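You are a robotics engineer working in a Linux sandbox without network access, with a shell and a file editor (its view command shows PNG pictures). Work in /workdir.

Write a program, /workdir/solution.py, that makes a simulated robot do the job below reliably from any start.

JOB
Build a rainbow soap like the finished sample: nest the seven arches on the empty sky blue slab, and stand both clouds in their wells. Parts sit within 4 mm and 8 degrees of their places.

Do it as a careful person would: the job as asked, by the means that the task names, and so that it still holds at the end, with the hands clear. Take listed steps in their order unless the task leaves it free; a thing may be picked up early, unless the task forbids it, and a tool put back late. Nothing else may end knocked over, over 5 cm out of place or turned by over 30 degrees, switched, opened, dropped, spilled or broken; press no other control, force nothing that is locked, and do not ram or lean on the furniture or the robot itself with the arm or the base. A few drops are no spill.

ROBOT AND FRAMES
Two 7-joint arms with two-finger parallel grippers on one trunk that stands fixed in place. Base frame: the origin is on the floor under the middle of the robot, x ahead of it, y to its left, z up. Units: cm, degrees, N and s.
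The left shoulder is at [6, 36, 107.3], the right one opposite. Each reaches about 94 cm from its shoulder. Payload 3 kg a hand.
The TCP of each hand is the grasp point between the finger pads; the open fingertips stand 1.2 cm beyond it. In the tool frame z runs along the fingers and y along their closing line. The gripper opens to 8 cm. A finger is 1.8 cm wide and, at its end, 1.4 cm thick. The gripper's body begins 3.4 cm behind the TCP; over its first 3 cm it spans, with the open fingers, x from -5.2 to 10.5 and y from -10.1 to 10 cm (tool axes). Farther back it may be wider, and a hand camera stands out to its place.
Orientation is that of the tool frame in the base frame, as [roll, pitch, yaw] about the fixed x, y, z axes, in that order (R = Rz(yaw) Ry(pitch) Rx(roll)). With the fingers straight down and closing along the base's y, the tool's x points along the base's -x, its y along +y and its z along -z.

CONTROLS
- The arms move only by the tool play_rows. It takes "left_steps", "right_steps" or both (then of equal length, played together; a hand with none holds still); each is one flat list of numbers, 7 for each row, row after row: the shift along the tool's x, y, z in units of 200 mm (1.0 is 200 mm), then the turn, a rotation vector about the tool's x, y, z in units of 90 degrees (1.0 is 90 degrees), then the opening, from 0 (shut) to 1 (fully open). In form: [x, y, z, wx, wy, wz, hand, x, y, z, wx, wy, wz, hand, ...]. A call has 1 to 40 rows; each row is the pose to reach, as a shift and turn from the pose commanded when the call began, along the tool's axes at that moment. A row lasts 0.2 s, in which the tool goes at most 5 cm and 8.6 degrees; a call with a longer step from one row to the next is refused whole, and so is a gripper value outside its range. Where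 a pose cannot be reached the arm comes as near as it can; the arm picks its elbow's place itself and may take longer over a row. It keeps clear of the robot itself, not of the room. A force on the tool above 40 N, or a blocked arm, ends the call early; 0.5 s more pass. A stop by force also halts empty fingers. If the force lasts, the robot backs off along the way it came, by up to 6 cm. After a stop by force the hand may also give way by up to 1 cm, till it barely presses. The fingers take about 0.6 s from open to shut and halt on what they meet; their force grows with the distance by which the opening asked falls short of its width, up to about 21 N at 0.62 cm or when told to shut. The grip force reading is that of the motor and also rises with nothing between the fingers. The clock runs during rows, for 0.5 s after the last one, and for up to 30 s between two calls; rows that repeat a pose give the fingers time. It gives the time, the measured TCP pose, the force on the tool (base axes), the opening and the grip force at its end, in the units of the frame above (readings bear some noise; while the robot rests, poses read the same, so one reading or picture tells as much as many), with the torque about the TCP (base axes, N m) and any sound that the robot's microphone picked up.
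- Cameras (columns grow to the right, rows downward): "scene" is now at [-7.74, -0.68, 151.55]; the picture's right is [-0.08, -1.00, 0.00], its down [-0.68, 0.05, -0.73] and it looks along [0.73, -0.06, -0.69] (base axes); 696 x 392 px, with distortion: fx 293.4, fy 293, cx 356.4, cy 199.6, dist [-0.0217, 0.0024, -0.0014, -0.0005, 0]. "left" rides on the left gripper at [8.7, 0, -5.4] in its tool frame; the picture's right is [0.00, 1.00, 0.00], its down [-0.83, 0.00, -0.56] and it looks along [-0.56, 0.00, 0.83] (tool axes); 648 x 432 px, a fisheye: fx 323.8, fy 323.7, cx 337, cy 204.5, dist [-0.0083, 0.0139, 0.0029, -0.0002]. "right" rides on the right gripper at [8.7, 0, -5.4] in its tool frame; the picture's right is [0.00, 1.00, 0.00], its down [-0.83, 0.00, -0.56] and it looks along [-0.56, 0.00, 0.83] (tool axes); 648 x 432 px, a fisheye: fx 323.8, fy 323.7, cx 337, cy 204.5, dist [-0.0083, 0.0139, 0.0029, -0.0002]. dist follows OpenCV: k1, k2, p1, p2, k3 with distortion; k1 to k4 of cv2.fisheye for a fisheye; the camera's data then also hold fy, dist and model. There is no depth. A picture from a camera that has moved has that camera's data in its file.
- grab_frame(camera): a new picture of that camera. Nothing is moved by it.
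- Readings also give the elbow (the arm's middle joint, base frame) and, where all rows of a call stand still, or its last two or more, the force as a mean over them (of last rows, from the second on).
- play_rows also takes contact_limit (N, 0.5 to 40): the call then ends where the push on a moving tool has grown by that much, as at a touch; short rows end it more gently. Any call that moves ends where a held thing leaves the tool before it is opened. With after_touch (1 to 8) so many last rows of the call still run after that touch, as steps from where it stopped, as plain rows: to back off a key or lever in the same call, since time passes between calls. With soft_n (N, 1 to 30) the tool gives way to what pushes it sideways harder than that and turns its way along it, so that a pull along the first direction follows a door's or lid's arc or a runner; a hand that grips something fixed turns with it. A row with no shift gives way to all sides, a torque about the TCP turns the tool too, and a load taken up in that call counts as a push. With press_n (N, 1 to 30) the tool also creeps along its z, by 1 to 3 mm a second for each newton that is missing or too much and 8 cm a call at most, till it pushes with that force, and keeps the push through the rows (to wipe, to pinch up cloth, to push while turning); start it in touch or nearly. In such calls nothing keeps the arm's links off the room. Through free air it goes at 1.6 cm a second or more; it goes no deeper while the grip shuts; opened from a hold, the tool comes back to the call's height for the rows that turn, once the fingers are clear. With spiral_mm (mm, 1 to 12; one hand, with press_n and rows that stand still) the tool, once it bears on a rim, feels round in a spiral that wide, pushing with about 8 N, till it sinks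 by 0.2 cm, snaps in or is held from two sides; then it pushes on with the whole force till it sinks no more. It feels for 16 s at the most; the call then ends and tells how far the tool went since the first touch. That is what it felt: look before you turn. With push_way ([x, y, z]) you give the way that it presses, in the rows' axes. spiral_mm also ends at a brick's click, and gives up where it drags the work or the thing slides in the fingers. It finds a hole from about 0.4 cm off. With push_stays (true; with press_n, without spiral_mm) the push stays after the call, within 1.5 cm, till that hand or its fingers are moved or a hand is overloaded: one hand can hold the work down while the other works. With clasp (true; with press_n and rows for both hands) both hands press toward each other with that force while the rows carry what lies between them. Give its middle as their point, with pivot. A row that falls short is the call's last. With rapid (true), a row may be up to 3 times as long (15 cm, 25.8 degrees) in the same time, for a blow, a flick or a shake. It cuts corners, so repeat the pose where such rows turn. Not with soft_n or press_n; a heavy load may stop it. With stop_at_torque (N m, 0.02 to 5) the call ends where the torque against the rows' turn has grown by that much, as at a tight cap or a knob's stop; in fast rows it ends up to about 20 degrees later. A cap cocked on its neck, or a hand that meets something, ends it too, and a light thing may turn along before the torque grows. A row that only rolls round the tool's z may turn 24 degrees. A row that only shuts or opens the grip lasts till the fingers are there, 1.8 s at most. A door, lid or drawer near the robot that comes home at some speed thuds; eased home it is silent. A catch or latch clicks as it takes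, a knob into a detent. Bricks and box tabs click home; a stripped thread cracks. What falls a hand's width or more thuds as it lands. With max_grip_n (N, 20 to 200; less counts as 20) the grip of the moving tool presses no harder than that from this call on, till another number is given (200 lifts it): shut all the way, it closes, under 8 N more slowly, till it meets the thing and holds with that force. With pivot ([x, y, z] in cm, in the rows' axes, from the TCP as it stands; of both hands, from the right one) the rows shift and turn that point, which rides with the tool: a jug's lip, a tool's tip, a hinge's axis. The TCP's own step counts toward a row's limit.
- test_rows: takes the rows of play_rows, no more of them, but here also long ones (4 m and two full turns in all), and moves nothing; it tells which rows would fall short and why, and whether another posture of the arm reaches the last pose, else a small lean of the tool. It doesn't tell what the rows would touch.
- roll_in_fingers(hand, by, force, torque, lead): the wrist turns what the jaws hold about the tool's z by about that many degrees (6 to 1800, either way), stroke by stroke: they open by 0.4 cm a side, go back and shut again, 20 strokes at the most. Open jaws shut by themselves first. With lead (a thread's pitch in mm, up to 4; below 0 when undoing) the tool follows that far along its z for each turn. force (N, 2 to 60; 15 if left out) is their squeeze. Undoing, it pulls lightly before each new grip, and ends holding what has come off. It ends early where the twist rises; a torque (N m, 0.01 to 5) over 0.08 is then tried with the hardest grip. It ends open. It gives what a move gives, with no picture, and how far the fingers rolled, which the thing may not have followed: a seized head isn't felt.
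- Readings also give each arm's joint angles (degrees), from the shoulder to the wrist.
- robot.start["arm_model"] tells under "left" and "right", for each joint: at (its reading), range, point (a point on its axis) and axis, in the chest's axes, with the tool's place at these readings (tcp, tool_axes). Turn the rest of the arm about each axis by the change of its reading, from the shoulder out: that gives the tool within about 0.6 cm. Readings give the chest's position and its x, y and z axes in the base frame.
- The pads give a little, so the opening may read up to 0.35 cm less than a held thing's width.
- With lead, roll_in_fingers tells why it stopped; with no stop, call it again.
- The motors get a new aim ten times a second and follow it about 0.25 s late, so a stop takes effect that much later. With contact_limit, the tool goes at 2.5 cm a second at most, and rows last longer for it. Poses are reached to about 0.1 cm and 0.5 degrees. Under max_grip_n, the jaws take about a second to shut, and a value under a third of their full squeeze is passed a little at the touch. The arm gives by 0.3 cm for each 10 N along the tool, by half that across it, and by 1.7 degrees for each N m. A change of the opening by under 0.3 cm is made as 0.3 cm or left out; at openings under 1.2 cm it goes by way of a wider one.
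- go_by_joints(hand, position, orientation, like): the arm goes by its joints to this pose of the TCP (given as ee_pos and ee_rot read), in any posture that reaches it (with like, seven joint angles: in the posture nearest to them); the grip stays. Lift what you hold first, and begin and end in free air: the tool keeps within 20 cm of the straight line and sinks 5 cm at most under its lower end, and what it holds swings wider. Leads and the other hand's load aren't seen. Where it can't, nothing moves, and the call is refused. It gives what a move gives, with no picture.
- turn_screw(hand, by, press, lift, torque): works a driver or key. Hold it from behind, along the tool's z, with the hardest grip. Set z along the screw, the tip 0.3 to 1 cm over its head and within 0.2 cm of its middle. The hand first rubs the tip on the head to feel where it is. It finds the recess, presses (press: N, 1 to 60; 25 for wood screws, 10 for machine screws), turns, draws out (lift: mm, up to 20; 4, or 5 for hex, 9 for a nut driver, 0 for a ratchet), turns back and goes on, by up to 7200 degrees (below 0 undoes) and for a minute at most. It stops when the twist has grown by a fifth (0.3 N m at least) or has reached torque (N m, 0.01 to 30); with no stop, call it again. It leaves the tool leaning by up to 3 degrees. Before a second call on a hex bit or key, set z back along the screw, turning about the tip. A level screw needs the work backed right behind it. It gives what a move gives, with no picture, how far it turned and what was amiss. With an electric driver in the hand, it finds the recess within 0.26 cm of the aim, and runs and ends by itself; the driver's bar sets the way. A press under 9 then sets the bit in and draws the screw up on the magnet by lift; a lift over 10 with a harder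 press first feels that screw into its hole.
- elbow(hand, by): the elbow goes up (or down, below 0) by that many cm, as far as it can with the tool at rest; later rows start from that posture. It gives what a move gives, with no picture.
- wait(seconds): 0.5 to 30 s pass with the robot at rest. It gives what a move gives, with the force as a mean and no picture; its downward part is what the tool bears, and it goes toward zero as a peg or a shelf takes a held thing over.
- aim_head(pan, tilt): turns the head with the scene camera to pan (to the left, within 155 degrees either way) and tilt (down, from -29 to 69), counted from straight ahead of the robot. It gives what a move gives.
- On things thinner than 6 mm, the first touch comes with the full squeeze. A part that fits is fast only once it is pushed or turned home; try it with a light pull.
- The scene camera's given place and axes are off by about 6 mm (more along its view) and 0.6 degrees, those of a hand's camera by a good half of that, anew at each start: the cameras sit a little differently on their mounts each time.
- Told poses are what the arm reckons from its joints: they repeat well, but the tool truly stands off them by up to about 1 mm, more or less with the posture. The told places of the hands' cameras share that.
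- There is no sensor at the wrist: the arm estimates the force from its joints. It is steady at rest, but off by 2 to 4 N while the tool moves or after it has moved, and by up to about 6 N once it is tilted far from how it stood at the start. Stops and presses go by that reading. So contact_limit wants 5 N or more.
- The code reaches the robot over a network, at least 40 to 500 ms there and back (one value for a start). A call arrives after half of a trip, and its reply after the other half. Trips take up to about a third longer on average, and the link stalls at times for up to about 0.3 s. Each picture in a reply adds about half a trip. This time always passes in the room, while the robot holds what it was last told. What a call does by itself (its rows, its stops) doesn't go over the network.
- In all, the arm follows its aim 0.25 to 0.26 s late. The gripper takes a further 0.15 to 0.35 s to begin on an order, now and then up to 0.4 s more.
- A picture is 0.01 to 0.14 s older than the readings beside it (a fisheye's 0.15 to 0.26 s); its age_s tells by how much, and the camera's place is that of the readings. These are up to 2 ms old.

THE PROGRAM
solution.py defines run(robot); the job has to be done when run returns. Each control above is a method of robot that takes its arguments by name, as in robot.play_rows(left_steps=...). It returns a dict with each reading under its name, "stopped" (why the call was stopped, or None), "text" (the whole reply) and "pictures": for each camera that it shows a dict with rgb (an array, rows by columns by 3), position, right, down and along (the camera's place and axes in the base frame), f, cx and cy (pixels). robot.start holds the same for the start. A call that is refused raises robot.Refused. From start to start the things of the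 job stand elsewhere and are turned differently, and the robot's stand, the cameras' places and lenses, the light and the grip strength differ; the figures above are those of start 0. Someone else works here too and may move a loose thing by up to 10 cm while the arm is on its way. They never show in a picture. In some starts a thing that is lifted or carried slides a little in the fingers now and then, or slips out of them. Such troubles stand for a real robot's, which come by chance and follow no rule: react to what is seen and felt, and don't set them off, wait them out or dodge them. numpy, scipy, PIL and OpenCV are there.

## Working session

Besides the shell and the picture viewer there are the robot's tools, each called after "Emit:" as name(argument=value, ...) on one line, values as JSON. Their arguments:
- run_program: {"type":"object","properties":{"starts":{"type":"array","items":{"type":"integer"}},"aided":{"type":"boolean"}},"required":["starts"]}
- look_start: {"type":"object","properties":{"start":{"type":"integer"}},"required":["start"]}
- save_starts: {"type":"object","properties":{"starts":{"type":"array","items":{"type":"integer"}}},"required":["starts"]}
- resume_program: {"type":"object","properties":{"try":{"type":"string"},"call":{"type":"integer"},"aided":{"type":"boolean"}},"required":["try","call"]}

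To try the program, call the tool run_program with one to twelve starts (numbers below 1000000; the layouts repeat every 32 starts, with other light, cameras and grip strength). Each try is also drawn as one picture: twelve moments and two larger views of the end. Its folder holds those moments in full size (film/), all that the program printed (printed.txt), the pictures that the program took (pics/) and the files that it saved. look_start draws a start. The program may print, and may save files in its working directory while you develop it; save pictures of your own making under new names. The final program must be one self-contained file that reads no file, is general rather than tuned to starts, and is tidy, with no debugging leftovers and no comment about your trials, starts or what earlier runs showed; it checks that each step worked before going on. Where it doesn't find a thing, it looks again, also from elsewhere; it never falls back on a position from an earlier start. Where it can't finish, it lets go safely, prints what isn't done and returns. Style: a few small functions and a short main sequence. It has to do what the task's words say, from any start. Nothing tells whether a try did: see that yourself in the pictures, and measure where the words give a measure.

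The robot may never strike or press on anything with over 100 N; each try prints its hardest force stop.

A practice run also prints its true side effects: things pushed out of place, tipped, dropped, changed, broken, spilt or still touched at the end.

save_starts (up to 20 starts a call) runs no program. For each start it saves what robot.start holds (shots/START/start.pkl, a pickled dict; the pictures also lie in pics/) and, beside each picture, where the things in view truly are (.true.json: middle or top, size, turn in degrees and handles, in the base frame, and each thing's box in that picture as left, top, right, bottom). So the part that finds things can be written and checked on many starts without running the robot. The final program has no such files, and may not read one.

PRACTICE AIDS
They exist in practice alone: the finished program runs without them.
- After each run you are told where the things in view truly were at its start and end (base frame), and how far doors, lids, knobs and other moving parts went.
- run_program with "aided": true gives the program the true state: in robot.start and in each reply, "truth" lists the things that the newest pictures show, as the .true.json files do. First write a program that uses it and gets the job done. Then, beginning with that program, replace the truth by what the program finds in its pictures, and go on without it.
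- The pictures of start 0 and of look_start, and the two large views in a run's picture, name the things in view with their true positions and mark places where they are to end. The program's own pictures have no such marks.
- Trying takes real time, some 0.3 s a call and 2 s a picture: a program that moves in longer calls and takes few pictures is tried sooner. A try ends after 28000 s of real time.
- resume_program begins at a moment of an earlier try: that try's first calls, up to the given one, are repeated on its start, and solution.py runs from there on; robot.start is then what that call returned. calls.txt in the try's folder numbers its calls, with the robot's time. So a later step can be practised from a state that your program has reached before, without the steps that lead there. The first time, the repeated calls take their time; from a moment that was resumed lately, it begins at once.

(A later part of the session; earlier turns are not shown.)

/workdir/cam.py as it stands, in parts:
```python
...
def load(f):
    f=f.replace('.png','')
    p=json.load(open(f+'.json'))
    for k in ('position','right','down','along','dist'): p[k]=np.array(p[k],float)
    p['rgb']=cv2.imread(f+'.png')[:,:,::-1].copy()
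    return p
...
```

View /workdir/v/a.png

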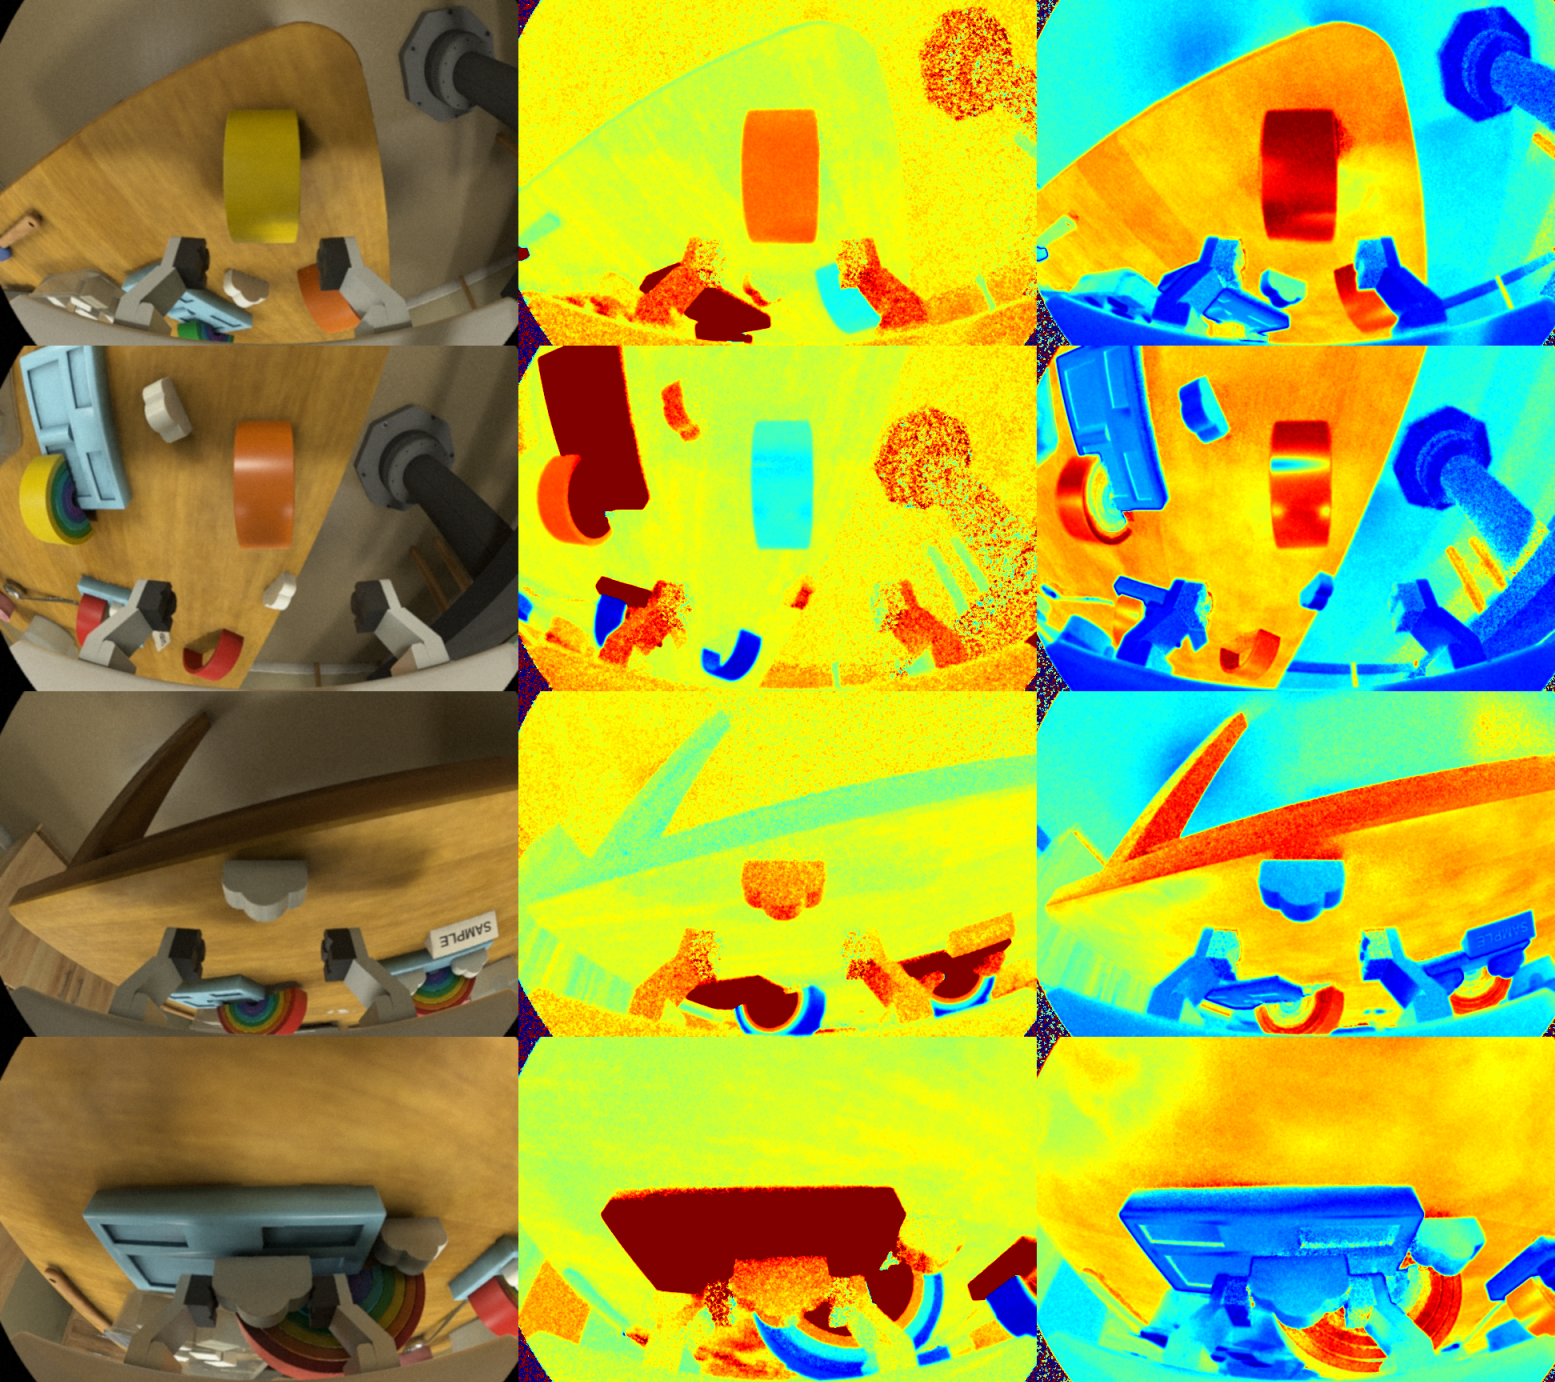

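```bash
cd /workdir; cat > t.py <<'E'
from cam import *
import pickle
S=pickle.load(open('runs/006_start2/shots.pkl','rb'))
ims=[]
for i in (1,39,9,41):
    im=S[i]['pictures']['right']['rgb'][260:432,170:500,::-1] if i!=1 else S[i]['pictures']['right']['rgb'][260:432,60:390,::-1]
    im=(255*(im/255.)**.6).astype(np.uint8)
    ims.append(cv2.resize(im,None,fx=2.9,fy=2.9,interpolation=cv2.INTER_CUBIC))
cv2.imwrite('v/a.png',np.vstack([np.hstack(ims[:2]),np.hstack(ims[2:])]))
E
python3 t.py
```

```text
(no output)
```

View /workdir/v/a.png

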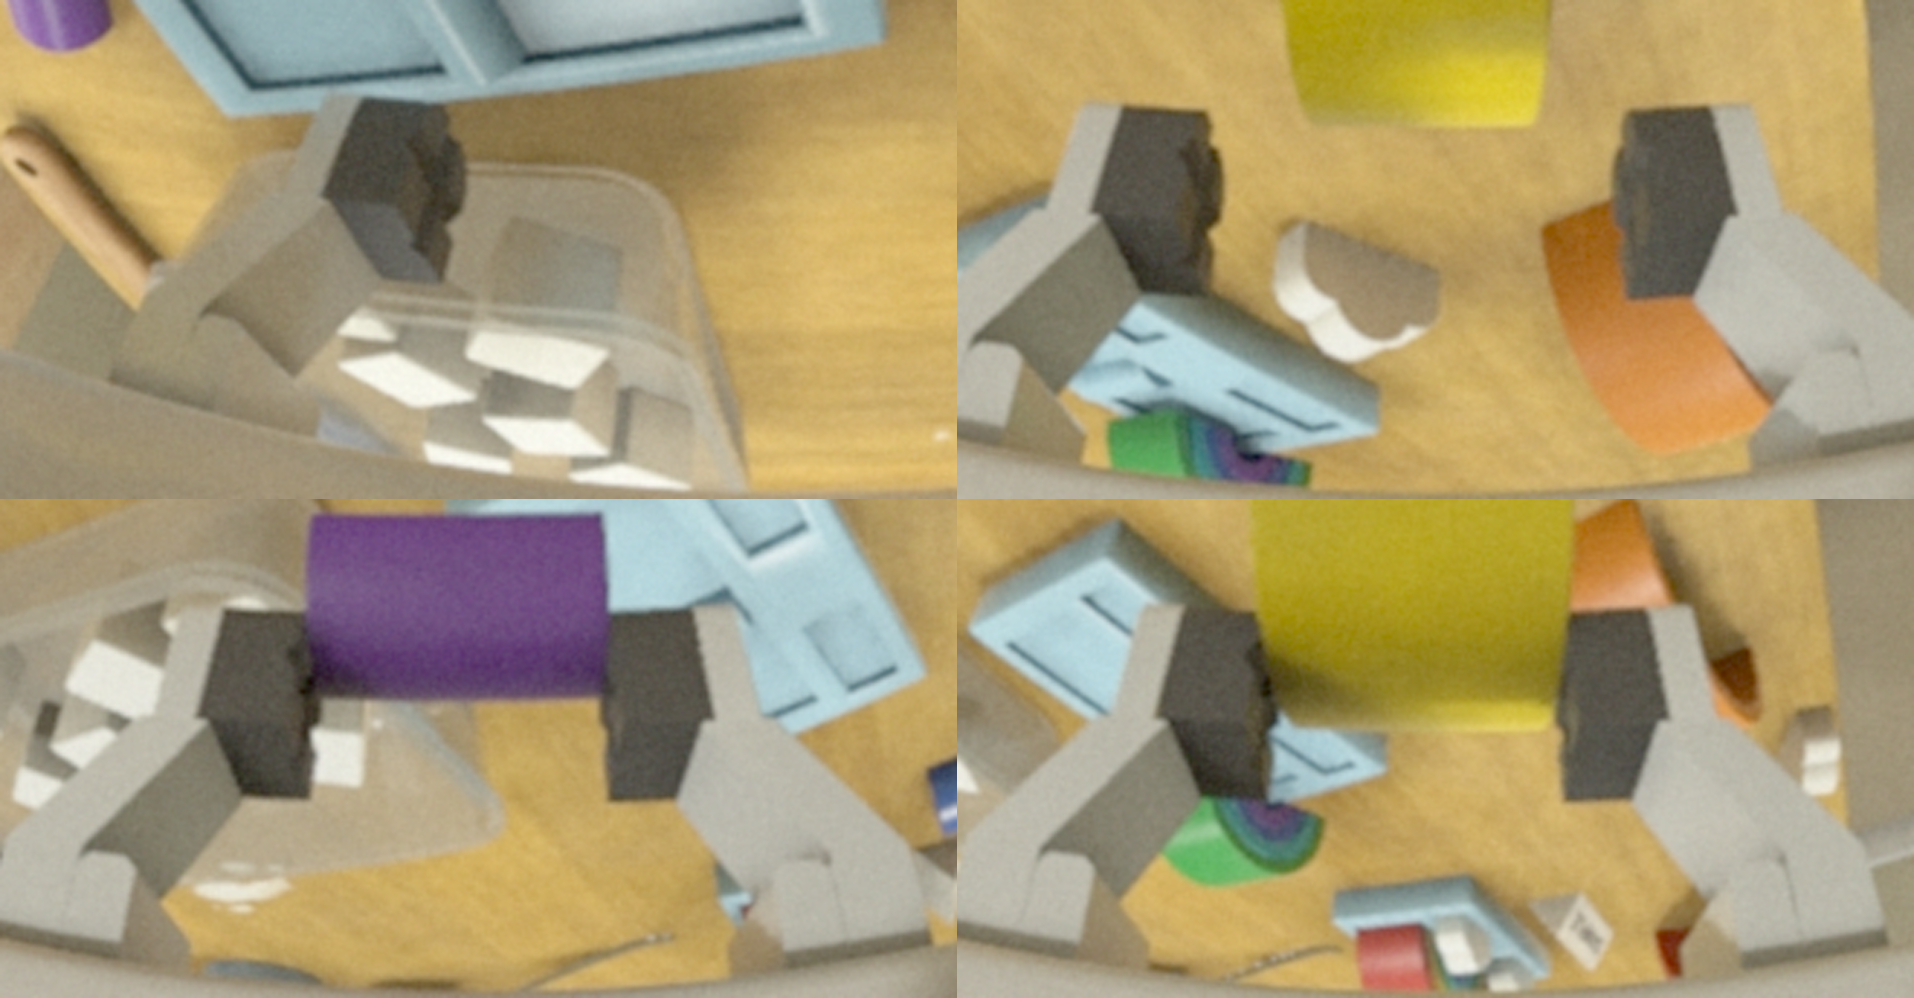

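```bash
cd /workdir; cat > t.py <<'E'
import pickle,numpy as np
from scipy.spatial.transform import Rotation as Rot
np.set_printoptions(precision=3,suppress=True,linewidth=200)
def mount(r,p,n):
    R=Rot.from_euler('xyz',r[n+'_ee_rot'],degrees=True).as_matrix()
    C=np.c_[p['right'],p['down'],p['along']]
    return np.r_[R.T@(p['position']-np.array(r[n+'_ee_pos'])),Rot.from_matrix(R.T@C).as_euler('xyz',degrees=True)]
for s in range(0,22,2):
    r=pickle.load(open(f'shots/{s}/start.pkl','rb'))
    p=r['pictures']['right']
    print(s,mount(r,r['pictures']['left'],'left'),mount(r,p,'right'),p['f'],p['cx'],p['cy'],p['dist'],p['rgb'].shape)
for d in ('006_start2','007_start5'):
    S=pickle.load(open(f'runs/{d}/shots.pkl','rb'))
    M=np.array([mount(s['read'],s['pictures']['right'],'right') for s in S]); print(M.mean(0),M.std(0)); print(M[:6])
print(S[0].keys(),S[0]['read'].keys())
E
python3 t.py
```

```text
0 [  8.58   -0.02   -5.33  -34.256  -0.101  90.025] [  8.64   -0.08   -5.38  -34.224  -0.106  89.98 ] 323.8 337.0 204.5 [-0.008  0.014  0.003 -0.   ] (432, 648, 3)
2 [  8.641   0.05   -5.335 -34.211  -0.068  90.043] [  8.6    -0.04   -5.4   -34.278   0.013  89.992] 323.8 337.0 204.5 [-0.008  0.014  0.003 -0.   ] (432, 648, 3)
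4 [  8.7     0.01   -5.33  -34.234  -0.014  90.078] [  8.64    0.079  -5.39  -34.27   -0.049  90.056] 323.8 337.0 204.5 [-0.008  0.014  0.003 -0.   ] (432, 648, 3)
6 [  8.72    0.01   -5.32  -34.224  -0.026  89.995] [  8.64    0.07   -5.42  -34.213  -0.042  89.995] 323.8 337.0 204.5 [-0.008  0.014  0.003 -0.   ] (432, 648, 3)
8 [  8.62   -0.02   -5.3   -34.262  -0.033  89.953] [  8.7    -0.06   -5.36  -34.241  -0.005  89.964] 323.8 337.0 204.5 [-0.008  0.014  0.003 -0.   ] (432, 648, 3)
10 [  8.681  -0.086  -5.335 -34.224  -0.056  90.044] [  8.75    0.055  -5.395 -34.226  -0.064  89.977] 323.8 337.0 204.5 [-0.008  0.014  0.003 -0.   ] (432, 648, 3)
12 [  8.63   -0.03   -5.32  -34.133   0.007  89.953] [  8.73   -0.079  -5.4   -34.113   0.021  89.955] 323.8 337.0 204.5 [-0.008  0.014  0.003 -0.   ] (432, 648, 3)
14 [  8.73   -0.     -5.28  -34.167   0.124  89.985] [  8.67    0.125  -5.4   -34.159   0.075  89.986] 323.8 337.0 204.5 [-0.008  0.014  0.003 -0.   ] (432, 648, 3)
16 [  8.7    -0.     -5.34  -34.38   -0.005  90.108] [  8.641   0.1    -5.385 -34.367  -0.023  90.098] 323.8 337.0 204.5 [-0.008  0.014  0.003 -0.   ] (432, 648, 3)
18 [  8.61   -0.011  -5.32  -34.361  -0.063  89.927] [  8.71   -0.06   -5.39  -34.307  -0.068  89.899] 323.8 337.0 204.5 [-0.008  0.014  0.003 -0.   ] (432, 648, 3)
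20 [  8.86   -0.025  -5.24  -34.205   0.016  90.062] [  8.65    0.07   -5.41  -34.118   0.012  89.996] 323.8 337.0 204.5 [-0.008  0.014  0.003 -0.   ] (432, 648, 3)
[  8.673  -0.054  -5.38  -34.2    -0.033  89.991] [0.047 0.027 0.018 0.046 0.032 0.034]
[[  8.6    -0.021  -5.36  -34.229  -0.035  90.017]
 [  8.6    -0.031  -5.4   -34.257  -0.021  90.045]
 [  8.656  -0.084  -5.39  -34.259  -0.047  89.984]
 [  8.711  -0.084  -5.39  -34.18    0.002  89.981]
 [  8.745   0.013  -5.399 -34.125   0.02   90.04 ]
 [  8.714  -0.083  -5.36  -34.178  -0.088  89.948]]
[  8.709   0.059  -5.408 -34.174   0.073  89.918] [0.057 0.039 0.021 0.075 0.044 0.036]
[[  8.747   0.056  -5.401 -34.123   0.108  89.906]
 [  8.763   0.063  -5.424 -34.144   0.126  89.924]
 [  8.743  -0.04   -5.383 -34.064   0.01   89.87 ]
 [  8.718   0.039  -5.44  -34.079   0.092  89.971]
 [  8.684   0.117  -5.399 -34.18    0.113  89.965]
 [  8.629   0.096  -5.37  -34.283   0.105  89.971]]
dict_keys(['stopped', 'text', 'taken', 'truth', 'pictures', 'tag', 'read']) dict_keys(['stopped', 'text', 'time', 'left_ee_pos', 'left_ee_rot', 'left_ft_force', 'left_mean force', 'left_ft_torque', 'left_gripper_width', 'left_finger_force', 'left_joint angles', 'left_elbow', 'right_ee_pos', 'right_ee_rot', 'right_ft_force', 'right_mean force', 'right_ft_torque', 'right_gripper_width', 'right_finger_force', 'right_joint angles', 'right_elbow', "right joints allow a turn about the tool's z of", 'chest position', 'chest axes', 'head pan, tilt', 'truth'])
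```

```bash
cd /workdir; cat > t.py <<'E'
import pickle,numpy as np
from scipy.spatial.transform import Rotation as Rot
np.set_printoptions(precision=3,suppress=True,linewidth=200)
for d in ('006_start2','007_start5'):
    S=pickle.load(open(f'runs/{d}/shots.pkl','rb'))
    A=[];b=[];c=[]
    for s in S:
        r,p=s['read'],s['pictures']['right']
        R=Rot.from_euler('xyz',r['right_ee_rot'],degrees=True).as_matrix(); C=np.c_[p['right'],p['down'],p['along']]
        A.append(np.c_[R,np.eye(3)]); b.append(p['position']-np.array(r['right_ee_pos']))
        M=Rot.from_euler('xyz',[-34.2,0,90],degrees=True).as_matrix()
        c.append(Rot.from_matrix(C@(R@M).T).as_rotvec(degrees=True))
    A=np.vstack(A)
    for y in (np.hstack(b),np.hstack(c)):
        x=np.linalg.lstsq(A,y,rcond=None)[0]; e=(y-A@x).reshape(-1,3); print(x,e.std(0)); 
    if d=='006_start2':
        y=np.hstack(b); x=np.linalg.lstsq(A,y,rcond=None)[0]; e=(y-A@x).reshape(-1,3)
        for s,ee in list(zip(S,e))[:24]: print(s['tag'],s['read']['right_ee_pos'],s['read']['right_ee_rot'],ee)
E
python3 t.py
```

```text
[ 8.661  0.003 -5.391  0.071 -0.029 -0.009] [0.014 0.016 0.017]
[-0.004 -0.01   0.037 -0.022 -0.049  0.045] [0.029 0.031 0.033]
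slab [79.27, -10.25, 90.0] [179.9, 0.0, 180.0] [-0.01   0.006 -0.022]
slab [79.34, -10.33, 82.02] [179.9, 0.0, 180.0] [-0.01  -0.004  0.018]
slab [79.3, -10.33, 81.99] [-179.9, 0.0, -130.2] [-0.002 -0.023  0.008]
slab [79.27, -10.26, 81.99] [179.9, 0.0, -79.9] [ 0.023 -0.005  0.008]
slab [79.31, -10.37, 81.97] [179.9, -0.2, -29.8] [-0.004 -0.022  0.018]
slab [79.32, -10.25, 90.1] [-180.0, 0.0, -80.1] [ 0.022 -0.008 -0.022]
pre purple [81.19, -26.37, 86.89] [179.8, 0.1, -111.9] [-0.012 -0.    -0.027]
pre2 purple [81.18, -26.28, 80.01] [-179.8, -0.1, -112.0] [-0.01  -0.007  0.023]
grip purple [81.2, -26.29, 78.11] [179.7, -0.1, -112.1] [ 0.03   0.015 -0.017]
held purple [81.2, -26.29, 86.06] [-180.0, 0.0, -112.1] [ 0.02   0.003 -0.002]
over purple [80.19, -10.05, 86.44] [-179.9, 0.0, -78.1] [-0.005 -0.013 -0.012]
near purple [80.36, -10.13, 80.29] [-179.9, 0.0, -77.7] [-0.015 -0.026  0.018]
down purple [80.29, -10.1, 79.89] [-179.9, 0.0, -78.2] [-0.001 -0.    -0.022]
after purple [80.28, -10.14, 83.4] [-179.9, 0.0, -78.2] [-0.001  0.02   0.008]
pre blue [71.85, 1.51, 86.98] [179.8, 0.0, -85.8] [ 0.008 -0.024 -0.032]
pre2 blue [71.98, 1.3, 80.71] [-179.8, 0.1, -86.4] [ 0.006 -0.006  0.013]
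grip blue [71.87, 1.38, 78.73] [-179.9, 0.1, -85.9] [ 0.021  0.028 -0.017]
held blue [71.94, 1.43, 86.73] [179.9, -0.4, -85.8] [ 0.02  -0.001 -0.003]
over blue [80.21, -10.11, 87.06] [-180.0, 0.0, -78.2] [ 0.     0.008 -0.012]
near blue [80.27, -10.07, 80.87] [-180.0, 0.0, -78.3] [-0.005  0.011  0.008]
down blue [80.29, -10.05, 80.49] [-180.0, 0.0, -77.8] [-0.009 -0.005 -0.002]
after blue [80.21, -10.09, 84.08] [-180.0, 0.0, -77.8] [0.021 0.005 0.018]
pre teal [72.86, -26.77, 86.95] [-179.8, -0.1, -20.9] [0.004 0.006 0.013]
pre2 teal [73.0, -26.8, 81.39] [179.7, -0.1, -21.0] [ 0.003 -0.014  0.003]
[ 8.662  0.01  -5.351 -0.101  0.018  0.042] [0.012 0.022 0.016]
[-0.005 -0.019 -0.027  0.038  0.096  0.063] [0.033 0.037 0.035]
```

```bash
mkdir -p /workdir/src; cd /workdir; cat > src/a_geometry.py <<'E'
"""Build the rainbow soap: nest seven arches on the empty slab, then stand two clouds in its wells.

Things are found by colour in the hand cameras and measured by fitting their outlines.
Lengths are in cm and angles in degrees. A pose is a 4 x 4 matrix. A thing's own frame has
its origin in the middle of its foot, x along its length, y along its depth and z up.
"""
from itertools import product

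import cv2
import numpy as np
from numpy.linalg import inv, norm
from scipy.ndimage import gaussian_filter, map_coordinates, maximum_filter
from scipy.spatial import Delaunay
from scipy.spatial.transform import Rotation

# The soap.
RADII = dict(purple=1.40, blue=2.06, teal=2.72, green=3.38, yellow=4.04, orange=4.70, red=5.36)
WALL, DEPTH = 0.6, 3.4                          # of every arch
CLOUD_LENGTH, CLOUD_DEPTH = 4.0, 1.4
SLAB_LENGTH, SLAB_DEPTH, RIM, FLOOR = 13.2, 7.2, 1.8, 1.4
RECESS = (0.0, 1.0, 5.5, 1.8)                   # middle and half size on the slab's top
WELLS = ((-3.8, -2.3, 2.1, 0.8), (3.8, -2.3, 2.1, 0.8))

# Ranges of hue and saturation, once the table top is balanced to WOOD.
WOOD = np.array([1.0, 0.76, 0.35])
COLOURS = dict(red=(-15, 14, 0.3, 1), orange=(14, 31, 0.4, 1), yellow=(45, 70, 0.45, 1),
               green=(85, 145, 0.25, 1), teal=(148, 183, 0.35, 1), blue=(210, 245, 0.3, 1),
               purple=(248, 325, 0.2, 1), sky=(120, 210, 0.04, 0.6), white=(-30, 150, 0, 0.45))

# The robot.
TIP = 1.2                                       # fingertips beyond the TCP
OPEN = 8.0
ARM_LENGTH, WRIST_BACK, WRIST_ASIDE = 71.9, 20.7, 8.8
X, Y, Z = np.eye(3)


# ---------------------------------------------------------------- poses

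def frame(shift=(0, 0, 0), turn=(0, 0, 0)):
    """The pose with this position and rotation vector."""
    pose = np.eye(4)
    pose[:3, :3] = cv2.Rodrigues(np.radians(np.asarray(turn, float)))[0]
    pose[:3, 3] = shift
    return pose


def apply(pose, points):
    return points @ pose[:3, :3].T + pose[:3, 3]


def offset(start, end):
    """Shift and rotation vector from one pose to another, in the axes of the first."""
    step = inv(start) @ end
    return np.r_[step[:3, 3], Rotation.from_matrix(step[:3, :3]).as_rotvec(degrees=True)]


def nudged(pose, step, axes=np.eye(3)):
    """The pose shifted and turned about its own origin, along the given axes."""
    result = frame(turn=axes @ step[3:]) @ pose
    result[:3, 3] = pose[:3, 3] + axes @ step[:3]
    return result


def raised(pose, height):
    return frame(height * Z) @ pose


def pointing_down(position, yaw, lean=0):
    """A tool pose whose camera looks towards yaw; the fingers lean that way too."""
    return frame(position, yaw * Z) @ frame(turn=(180 - lean) * Y)


# ---------------------------------------------------------------- shapes

class Shape:
    """A solid: its signed distance, points on its surface and the edges to look for.

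    An edge sample holds five vectors: its point, its direction, a direction into the solid
    and the normals of its two faces. With no second normal it is the border of a dark face.
    """

    def __init__(self, distance, points, edges=np.zeros((0, 5, 3))):
        self.distance, self.points, self.edges = distance, points, edges
        self.middle = (points.min(0) + points.max(0)) / 2
        self.radius = norm(points - self.middle, axis=1).max()

    def joined(self, other, pose):
        """This shape with another one standing on it."""
        back = inv(pose)
        return Shape(lambda p: np.minimum(self.distance(p), other.distance(apply(back, p))),
                     np.vstack([self.points, apply(pose, other.points)]), self.edges)


def between(start, end, spacing=0.35):
    """Evenly spaced points from start up to, but without, end."""
    return np.linspace(start, end, int(norm(np.subtract(end, start)) / spacing) + 1, endpoint=False)


def arc(x, z, radius, start, end):
    angles = np.radians(np.linspace(start, end, int(abs(end - start) / 6) + 1))
    return np.c_[x + radius * np.cos(angles), z + radius * np.sin(angles)]


def prism(profile, depth):
    """The solid whose counter-clockwise (x, z) profile is drawn out along y."""
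    profile = np.asarray(profile, float)
    cell, low = 0.025, profile.min(0) - 4
    size = ((profile.max(0) + 4 - low) / cell).astype(int)
    inside = cv2.fillPoly(np.zeros(size[::-1], np.uint8), [np.int32(np.round((profile - low) / cell))], 1)
    field = cell * (cv2.distanceTransform(1 - inside, cv2.DIST_L2, 5) - cv2.distanceTransform(inside, cv2.DIST_L2, 5))

    def distance(points):
        index = np.clip((points[..., ::2] - low) / cell + 0.5, 0, size - 1).astype(int)
        return np.maximum(field[index[..., 1], index[..., 0]], np.abs(points[..., 1]) - depth / 2)

    ring = np.insert(np.vstack([between(a, b) for a, b in zip(profile, np.roll(profile, -1, 0))]), 1, 0, axis=1)
    chords = np.roll(ring, -1, 0) - ring
    along = chords / norm(chords, axis=1, keepdims=True)
    normal, across = np.cross(along, Y), np.tile(Y, (len(ring), 1))
    before = np.roll(normal, 1, 0)
    edges = [np.stack([ring + chords / 2 + side * depth / 2 * Y, along, -normal - side * Y, normal, side * across], 1)
             for side in (-1, 1)]
    edges += [np.stack([ring + y * Y, across, -normal - before, normal, before], 1)
              for y in np.linspace(0.15 - depth / 2, depth / 2 - 0.15, int(depth / 0.3))]
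    edges = np.vstack(edges)
    return Shape(distance, edges[:, 0], edges)


def dark_border(start, end, inward, normal, spacing=0.35):
    points = between(start, end, spacing)[1:]
    along = np.subtract(end, start) / norm(np.subtract(end, start))
    return np.array([[point, along, inward, normal, np.zeros(3)] for point in points])


def box_distance(points, boxes):
    """Distance to the nearest of some boxes, each given by its low and high corner."""
    points = points[..., None, :]
    return np.maximum(boxes[:, 0] - points, points - boxes[:, 1]).max(-1).min(-1)


def block(length, depth, height):
    return prism([(-length / 2, 0), (length / 2, 0), (length / 2, height), (-length / 2, height)], depth)


def arch_shape(radius):
    return prism(np.vstack([arc(0, 0, radius, 0, 180), arc(0, 0, radius - WALL, 180, 0)]), DEPTH)


def cloud_shape():
    lobes = [arc(1.15, 1.1, 0.85, 0, 90), arc(0, 1.55, 1.15, 24, 156), arc(-1.15, 1.1, 0.85, 90, 180)]
    return prism(np.vstack([[(-CLOUD_LENGTH / 2, 0), (CLOUD_LENGTH / 2, 0)], *lobes]), CLOUD_DEPTH)


def slab_shape():
    solid = block(SLAB_LENGTH, SLAB_DEPTH, RIM)
    holes = np.array([[(x - a, y - b, FLOOR), (x + a, y + b, RIM + 9)] for x, y, a, b in (RECESS, *WELLS)])
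    walls = []
    for (x0, y0, _), (x1, y1, _) in holes:
        for z, inward in ((RIM, -Z), (FLOOR, Z)):
            walls += [dark_border((x0, y0, z), (x1, y0, z), inward, Y), dark_border((x0, y1, z), (x1, y1, z), inward, -Y),
                      dark_border((x0, y0, z), (x0, y1, z), inward, X), dark_border((x1, y0, z), (x1, y1, z), inward, -X)]
    walls = np.vstack(walls)
    walls = walls[np.abs(walls[:, 0, 0]) > 1.2]           # the core breaks the walls in the middle
    return Shape(lambda p: np.maximum(solid.distance(p), -box_distance(p, holes)), solid.points,
                 np.vstack([solid.edges, walls]))


def sample_shape():
    """The finished soap, made alike on both sides so that its facing does not matter."""
    shape = block(SLAB_LENGTH, SLAB_DEPTH, RIM)
    shape = shape.joined(prism(arc(0, 0, RADII["red"], 0, 180), DEPTH + 2 * RECESS[1]), frame(FLOOR * Z))
    for (x, y, _, _), side in product(WELLS, (-1, 1)):
        shape = shape.joined(cloud_shape(), frame((x, side * y, FLOOR)))
    return shape


def hand_shape(opening):
    """Fingers, body, side box and camera in the tool frame."""
    y = opening / 2
    finger = np.array([[(-0.9, y, -0.7), (0.9, y + 1.4, TIP)], [(-1, y + 0.8, -1.4), (1, y + 2.0, -0.6)],
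                       [(-1.1, y + 0.8, -3.4), (1.1, y + 2.7, -1.3)]])
    boxes = np.vstack([finger, np.sort(finger * (1, -1, 1), axis=1),
                       [[(-2.1, -10.3, -5), (2.1, 10.3, -3.4)], [(-2.9, -10.3, -12), (2.9, 10.3, -5)],
                        [(-5.3, -2, -9), (-2, 2, -4.4)], [(7.2, -1.8, -9), (10.8, 1.8, -4.8)]]])
    corners = np.array([corner for box in boxes for corner in product(*box.T)])
    return Shape(lambda p: box_distance(p, boxes), corners), Shape(lambda p: box_distance(p, boxes[:-1]), corners[:-8])


def pads_shape(opening):
    """The borders of the black finger pads, as the hand's own camera sees them."""
    x, top, edges = 0.87, -0.6, []
    for side in (-1, 1):
        near, far = side * (opening / 2 + 0.2), side * (opening / 2 + 0.92)
        edges += [dark_border((x, near, TIP), (x, far, TIP), -Z, X, 0.08),
                  dark_border((-x, near, top), (-x, far, top), X, -Z, 0.08),
                  dark_border((x, far, TIP), (x, far, top), -side * Y, X, 0.15),
                  dark_border((x, far, top), (-x, far, top), -side * Y, -Z, 0.15)]
    edges = np.vstack(edges)
    return Shape(lambda p: np.ones(p.shape[:-1]), edges[:, 0], edges)


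class Thing:
    def __init__(self, name, colour, shape, pose=None):
        self.name, self.colour, self.shape, self.pose = name, colour, shape, pose

    def at(self, pose):
        return Thing(self.name, self.colour, self.shape, pose)

    def points(self):
        return apply(self.pose, self.shape.points)

    def gap(self, others):
        """How near the other things come; below zero they reach into this one."""
        back = inv(self.pose)
        return min([self.shape.distance(apply(back @ other.pose, other.shape.points)).min() for other in others] + [4])

    def hides(self, points, eye, margin):
        """Which of the points lie behind this thing, or within margin of that, as seen from eye."""
        back, middle, radius = inv(self.pose), self.shape.middle, self.shape.radius + 0.3
        points, eye = apply(back, points), apply(back, eye)
        length = norm(eye - points, axis=1)
        rays = (eye - points) / length[:, None]
        nearest = ((middle - points) * rays).sum(1)
        close = norm(points + nearest[:, None] * rays - middle, axis=1) < radius
        way = np.clip(nearest[close, None] + np.arange(-radius, radius, 0.3), 0.1, length[close, None])
        hidden = np.zeros(len(points), bool)
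        hidden[close] = self.shape.distance(points[close, None] + way[..., None] * rays[close, None]).min(1) < margin
        return hidden
E
cat > src/b_vision.py <<'E'


# ---------------------------------------------------------------- seeing

class View:
    """One picture of a hand camera, with the tool pose and the opening at which it was taken."""

    def __init__(self, arm, picture):
        self.arm, self.lens, self.tool, self.opening = arm, picture, arm.pose, arm.width
        self.rgb = cv2.GaussianBlur(np.float32(picture["rgb"]) / 255, (0, 0), 0.8)
        self.hsv = cv2.cvtColor(self.rgb * np.float32(arm.balance), cv2.COLOR_RGB2HSV)
        self.hand = Thing("hand", None, hand_shape(self.opening)[1], self.tool)

    def camera(self):
        return self.tool @ self.arm.mount

    def project(self, points, camera=None):
        local = apply(inv(self.camera() if camera is None else camera), points)
        aside = norm(local[..., :2], axis=-1, keepdims=True) + 1e-9
        angle = np.arctan2(aside, local[..., 2:])
        bent = angle * np.polyval([*self.lens["dist"][3::-1], 1], angle ** 2)
        return local[..., :2] / aside * bent * (self.lens["f"], self.lens["fy"]) + (self.lens["cx"], self.lens["cy"])

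    def shows(self, pixels, margin=4):
        height, width = self.rgb.shape[:2]
        in_circle = norm(pixels - (self.lens["cx"], self.lens["cy"]), axis=-1) < 1.02 * self.lens["f"]
        return in_circle & ((pixels > margin) & (pixels < (width - margin, height - margin))).all(-1)

    @staticmethod
    def read(image, pixels):
        return cv2.remap(image, np.float32(pixels), None, cv2.INTER_LINEAR, borderMode=cv2.BORDER_REPLICATE)

    def has_colour(self, colour, pixels):
        pixels = np.clip(np.round(pixels).astype(int), 0, np.array(self.hsv.shape[1::-1]) - 1)
        hue, saturation, _ = np.moveaxis(self.hsv[pixels[..., 1], pixels[..., 0]], -1, 0)
        low, high, palest, deepest = COLOURS[colour]
        found = ((hue - low) % 360 <= high - low) & (saturation >= palest) & (saturation <= deepest)
        return found | (saturation < 0.08) if colour == "white" else found


class Outline:
    """The edges of a thing that a view should show, each paired with the edge found near it."""

    def __init__(self, view, thing, others, reach):
        self.view, eye = view, view.camera()[:3, 3]
        edges = thing.shape.edges
        sight = apply(inv(thing.pose), eye) - edges[:, 0]
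        facing = np.einsum("nij,nj->ni", edges[:, 3:], sight) / norm(sight, axis=1, keepdims=True)
        edges = edges[np.where(edges[:, 4].any(1), facing.prod(1) < 0, facing[:, 0] > 0.2)]
        self.whole = len(edges)
        points = apply(thing.pose, edges[:, 0])
        seen = view.shows(view.project(points))
        for other in (thing, *others):
            seen[seen] = ~other.hides(points[seen], eye, -0.06 if other is thing else 0.12)
        edges = edges[seen]
        self.count = len(edges)
        self.points, self.normals, self.targets = edges[:, 0], np.zeros((0, 2)), np.zeros((0, 2))
        self.dark = ~edges[:, 4].any(1)
        if self.count:
            self.search(thing, edges, reach)

    def search(self, thing, edges, reach):
        """Look along each edge's normal, up to reach pixels, for the step in colour."""
        pixels, ahead, inner = (self.view.project(apply(thing.pose, edges[:, 0] + step))
                                for step in (0, 0.02 * edges[:, 1], 0.02 * edges[:, 2]))
        normals = (ahead - pixels)[:, ::-1] * (1, -1)
        normals *= np.sign(((pixels - inner) * normals).sum(1, keepdims=True)) / (norm(normals, axis=1, keepdims=True) + 1e-9)
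        way = np.arange(-reach - 2.5, reach + 2.6, 0.5)
        probes = pixels[:, None] + way[:, None] * normals[:, None]
        colours = self.view.read(self.view.rgb, probes)
        change = colours[:, 2:] - colours[:, :-2]
        strength = np.where(self.dark[:, None], change.sum(2) / 3 ** 0.5, norm(change, axis=2))
        score = strength[:, 4:-4] * np.exp(-0.5 * (way[5:-5] / reach) ** 2)
        score *= (strength[:, 4:-4] >= strength[:, 3:-5]) & (strength[:, 4:-4] > strength[:, 5:-3])
        if thing.colour:
            own = self.view.has_colour(thing.colour, probes)
            score *= self.dark[:, None] | (own[:, :-10] & ~own[:, 10:])
        best, rows = score.argmax(1), np.arange(len(edges))
        before, peak, after = (strength[rows, best + k] for k in (3, 4, 5))
        where = way[best + 5] + 0.25 * (after - before) / np.maximum(2 * peak - before - after, 1e-6)
        found = score[rows, best] > 0.012
        self.points, self.normals, self.dark = self.points[found], normals[found], self.dark[found]
        self.targets = (pixels + where[:, None] * normals)[found]

    def misfit(self, pose, camera=None):
        """Pixels by which the edges, with the thing at this pose, stand outside those found."""
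        return ((self.view.project(apply(pose, self.points), camera) - self.targets) * self.normals).sum(1)


def solve(misfit, prior, freedom, scale):
    """Robust least squares for a small step; freedom is the spread allowed about the prior."""
    freedom = np.asarray(freedom, float)
    free, step = np.flatnonzero(freedom), np.zeros(len(freedom))
    errors, stiffness = misfit(step), freedom[free] ** -2
    slopes = np.array([misfit(0.01 * unit) - errors for unit in np.eye(len(step))[free]]).T / 0.01
    for _ in range(5):
        weighted = slopes.T / (1 + ((errors + slopes @ step[free]) / scale) ** 2)
        step[free] = np.linalg.solve(weighted @ slopes + np.diag(stiffness), stiffness * prior[free] - weighted @ errors)
    return step


ON_TABLE = (2, 2, 0, 0, 0, 30)


def fit(thing, views, others=(), freedom=ON_TABLE, reaches=(12, 6, 3, 2), axes=np.eye(3)):
    """Fit the thing's outline to the views. Gives the pose and the share of edges that agree."""
    pose, total = thing.pose, np.zeros(6)
    for reach in reaches:
        outlines = [Outline(view, thing.at(pose), [view.hand, *others], reach) for view in views]
        step = solve(lambda s: np.hstack([line.misfit(nudged(pose, s, axes)) for line in outlines]),
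                     -total, freedom, reach / 3)
        pose, total = nudged(pose, step, axes), total + step
    agreeing = sum((np.abs(line.misfit(pose)) < 1.5).sum() for line in outlines)
    return pose, agreeing / max(sum(line.count for line in outlines), 0.3 * outlines[0].whole)


def find_pads(view):
    """A first camera mount: the shift that puts the pads' borders on steps from dark to light."""
    edges = pads_shape(view.opening).edges
    shifts = np.array(list(product(np.arange(-0.9, 0.91, 0.1), repeat=3)))
    light = np.log(view.rgb.mean(2) + 0.05)
    outer, inner = (view.read(light, view.project(edges[:, 0] + depth * edges[:, 2] - shifts[:, None], view.arm.mount))
                    for depth in (-0.15, 0.15))
    view.arm.mount = frame(shifts[np.clip(outer - inner, -0.5, 0.5).mean(1).argmax()]) @ view.arm.mount


def calibrate(views, slab=None, others=()):
    """Refine an arm's camera mount from its finger pads and, if given, from the slab."""
    arm, total = views[0].arm, np.zeros(12)
    freedom = (0.3,) * 3 + (0.3,) * 3 + ((1, 1, 1, 0, 0, 5) if slab else (0,) * 6)
    for reach in (5, 3, 2, 2):
        pads = [Outline(view, Thing("pads", None, pads_shape(view.opening), view.tool), [], reach) for view in views]
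        slabs = [Outline(view, slab, [view.hand, *others], 2 * reach) for view in views if slab]

        def misfit(step):
            mount = nudged(arm.mount, step[:6])
            return np.hstack([line.misfit(np.eye(4), mount) for line in pads]
                             + [line.misfit(nudged(slab.pose, step[6:]), line.view.tool @ mount) for line in slabs])

        step = solve(misfit, -total, freedom, reach / 3)
        arm.mount, total = nudged(arm.mount, step[:6]), total + step
        if slab:
            slab.pose = nudged(slab.pose, step[6:])
    return np.mean(np.abs(misfit(np.zeros(12))) < 1.5)
E
cat > dev.py <<'E'
import pickle,glob,sys,json
exec(''.join(open(f).read() for f in ['src/a_geometry.py','src/b_vision.py']))
np.set_printoptions(precision=3,suppress=True,linewidth=200)
NOM=frame((8.66,0,-5.39))@np.block([[Rotation.from_euler('xyz',[-34.2,0,90],degrees=True).as_matrix(),np.zeros((3,1))],[np.zeros((1,3)),1]])
class FA:
    def __init__(s,side='right'): s.mount=NOM.copy(); s.balance=np.ones(3); s.side=side
    def view(s,r,p):
        s.pose=frame(r[s.side+'_ee_pos']); s.pose[:3,:3]=Rotation.from_euler('xyz',r[s.side+'_ee_rot'],degrees=True).as_matrix(); s.width=r[s.side+'_gripper_width']
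        return View(s,p)
def draw(view,things,others=(),reach=3,k=2,hand=True):
    im=cv2.resize(view.lens['rgb'][:,:,::-1].copy(),None,fx=k,fy=k,interpolation=cv2.INTER_CUBIC)
    for t in things:
        o=Outline(view,t,([view.hand] if t.name!='pads' else [])+[x for x in others if x is not t],reach)
        if not len(o.points): continue
        m=o.misfit(t.pose)
        for p,e in zip(view.project(apply(t.pose,o.points)),m):
            cv2.circle(im,tuple(np.int32(((p+.5)*k-.5)*16)),20,(0,255,0) if abs(e)<.75 else (0,255,255) if abs(e)<1.5 else (255,0,255),-1,cv2.LINE_AA,4)
    return im
def grid(ims,cols,f='v/a.png'):
    ims=list(ims)
    while len(ims)%cols: ims.append(ims[0]*0)
    cv2.imwrite(f,np.vstack([np.hstack(ims[i:i+cols]) for i in range(0,len(ims),cols)]))
def yaw(p): return np.degrees(np.arctan2(p[1,0],p[0,0]))
E
cat > t.py <<'E'
from dev import *
import time
S=pickle.load(open('runs/007_start5/shots.pkl','rb'))
a=FA(); V=[a.view(s['read'],s['pictures']['right']) for s in S[:10]]
t=time.time(); find_pads(V[0]); print(time.time()-t,a.mount[:3,3])
print(calibrate(V[:1]),offset(NOM,a.mount),a.mount[:3,3])
slab=Thing('slab','sky',slab_shape(),frame((79.2,-8.5,76),-85*Z))
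for v in V:
    t=time.time(); p,q=fit(slab,[v]); print(p[:3,3],yaw(p),q,time.time()-t)
print(calibrate(V,slab),offset(NOM,a.mount),a.mount[:3,3],slab.pose[:3,3],yaw(slab.pose))
for v in V:
    t=time.time(); p,q=fit(slab,[v]); print(p[:3,3],yaw(p),q,time.time()-t)
grid([draw(v,[slab,Thing('pads',None,pads_shape(v.opening),v.tool)],k=1.5) for v in (V[2],V[3],V[5],V[7])],2)
E
python3 t.py
```

```text
0.13944458961486816 [ 8.76 -0.2  -5.09]
0.9672131147540983 [-0.24  -0.071  0.164  0.086  0.047  0.101] [ 8.626 -0.24  -5.214]
[79.271 -8.547 76.   ] -84.83758501989966 0.5971563981042654 0.07162976264953613
[79.299 -8.535 76.   ] -85.31696546915485 0.4520547945205479 0.06835150718688965
[79.362 -8.309 76.   ] -85.22663915004216 0.5213270142180095 0.0654599666595459
[79.384 -8.363 76.   ] -86.43863254315502 0.3615023474178404 0.06940722465515137
[79.299 -8.471 76.   ] -84.80640791567538 0.47555555555555556 0.0698549747467041
[79.348 -8.431 76.   ] -84.71891336845088 0.49242424242424243 0.04807567596435547
[79.336 -8.574 76.   ] -84.74132119527148 0.562962962962963 0.04610013961791992
[79.41  -8.528 76.   ] -84.99083693463498 0.5536723163841808 0.060263872146606445
[79.319 -8.587 76.   ] -84.58706885398391 0.5588235294117647 0.04650688171386719
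[79.282 -8.536 76.   ] -84.7866469366018 0.5625 0.06984877586364746
0.7975986277873071 [-0.235 -0.078  0.159 -0.139 -0.058 -0.04 ] [ 8.635 -0.235 -5.215] [79.37  -8.452 76.004] -84.79529054102656
[79.378 -8.54  76.004] -84.66096579425026 0.5924170616113744 0.06503510475158691
[79.404 -8.499 76.004] -84.63910300934069 0.4748858447488584 0.0667417049407959
[79.435 -8.402 76.004] -84.98925962495491 0.43601895734597157 0.06266140937805176
[79.598 -8.346 76.004] -84.64478041986258 0.4147465437788018 0.06634306907653809
[79.353 -8.372 76.004] -84.71692396236092 0.44642857142857145 0.06904101371765137
[79.367 -8.321 76.004] -84.73769344466216 0.553030303030303 0.04562067985534668
[79.353 -8.452 76.004] -84.78628844904445 0.5597014925373134 0.04550909996032715
[79.374 -8.442 76.004] -84.84903738993182 0.5397727272727273 0.05743217468261719
[79.356 -8.455 76.004] -84.7254886055011 0.5661764705882353 0.04472184181213379
[79.356 -8.469 76.004] -84.75117520685816 0.5669642857142857 0.06786727905273438
```

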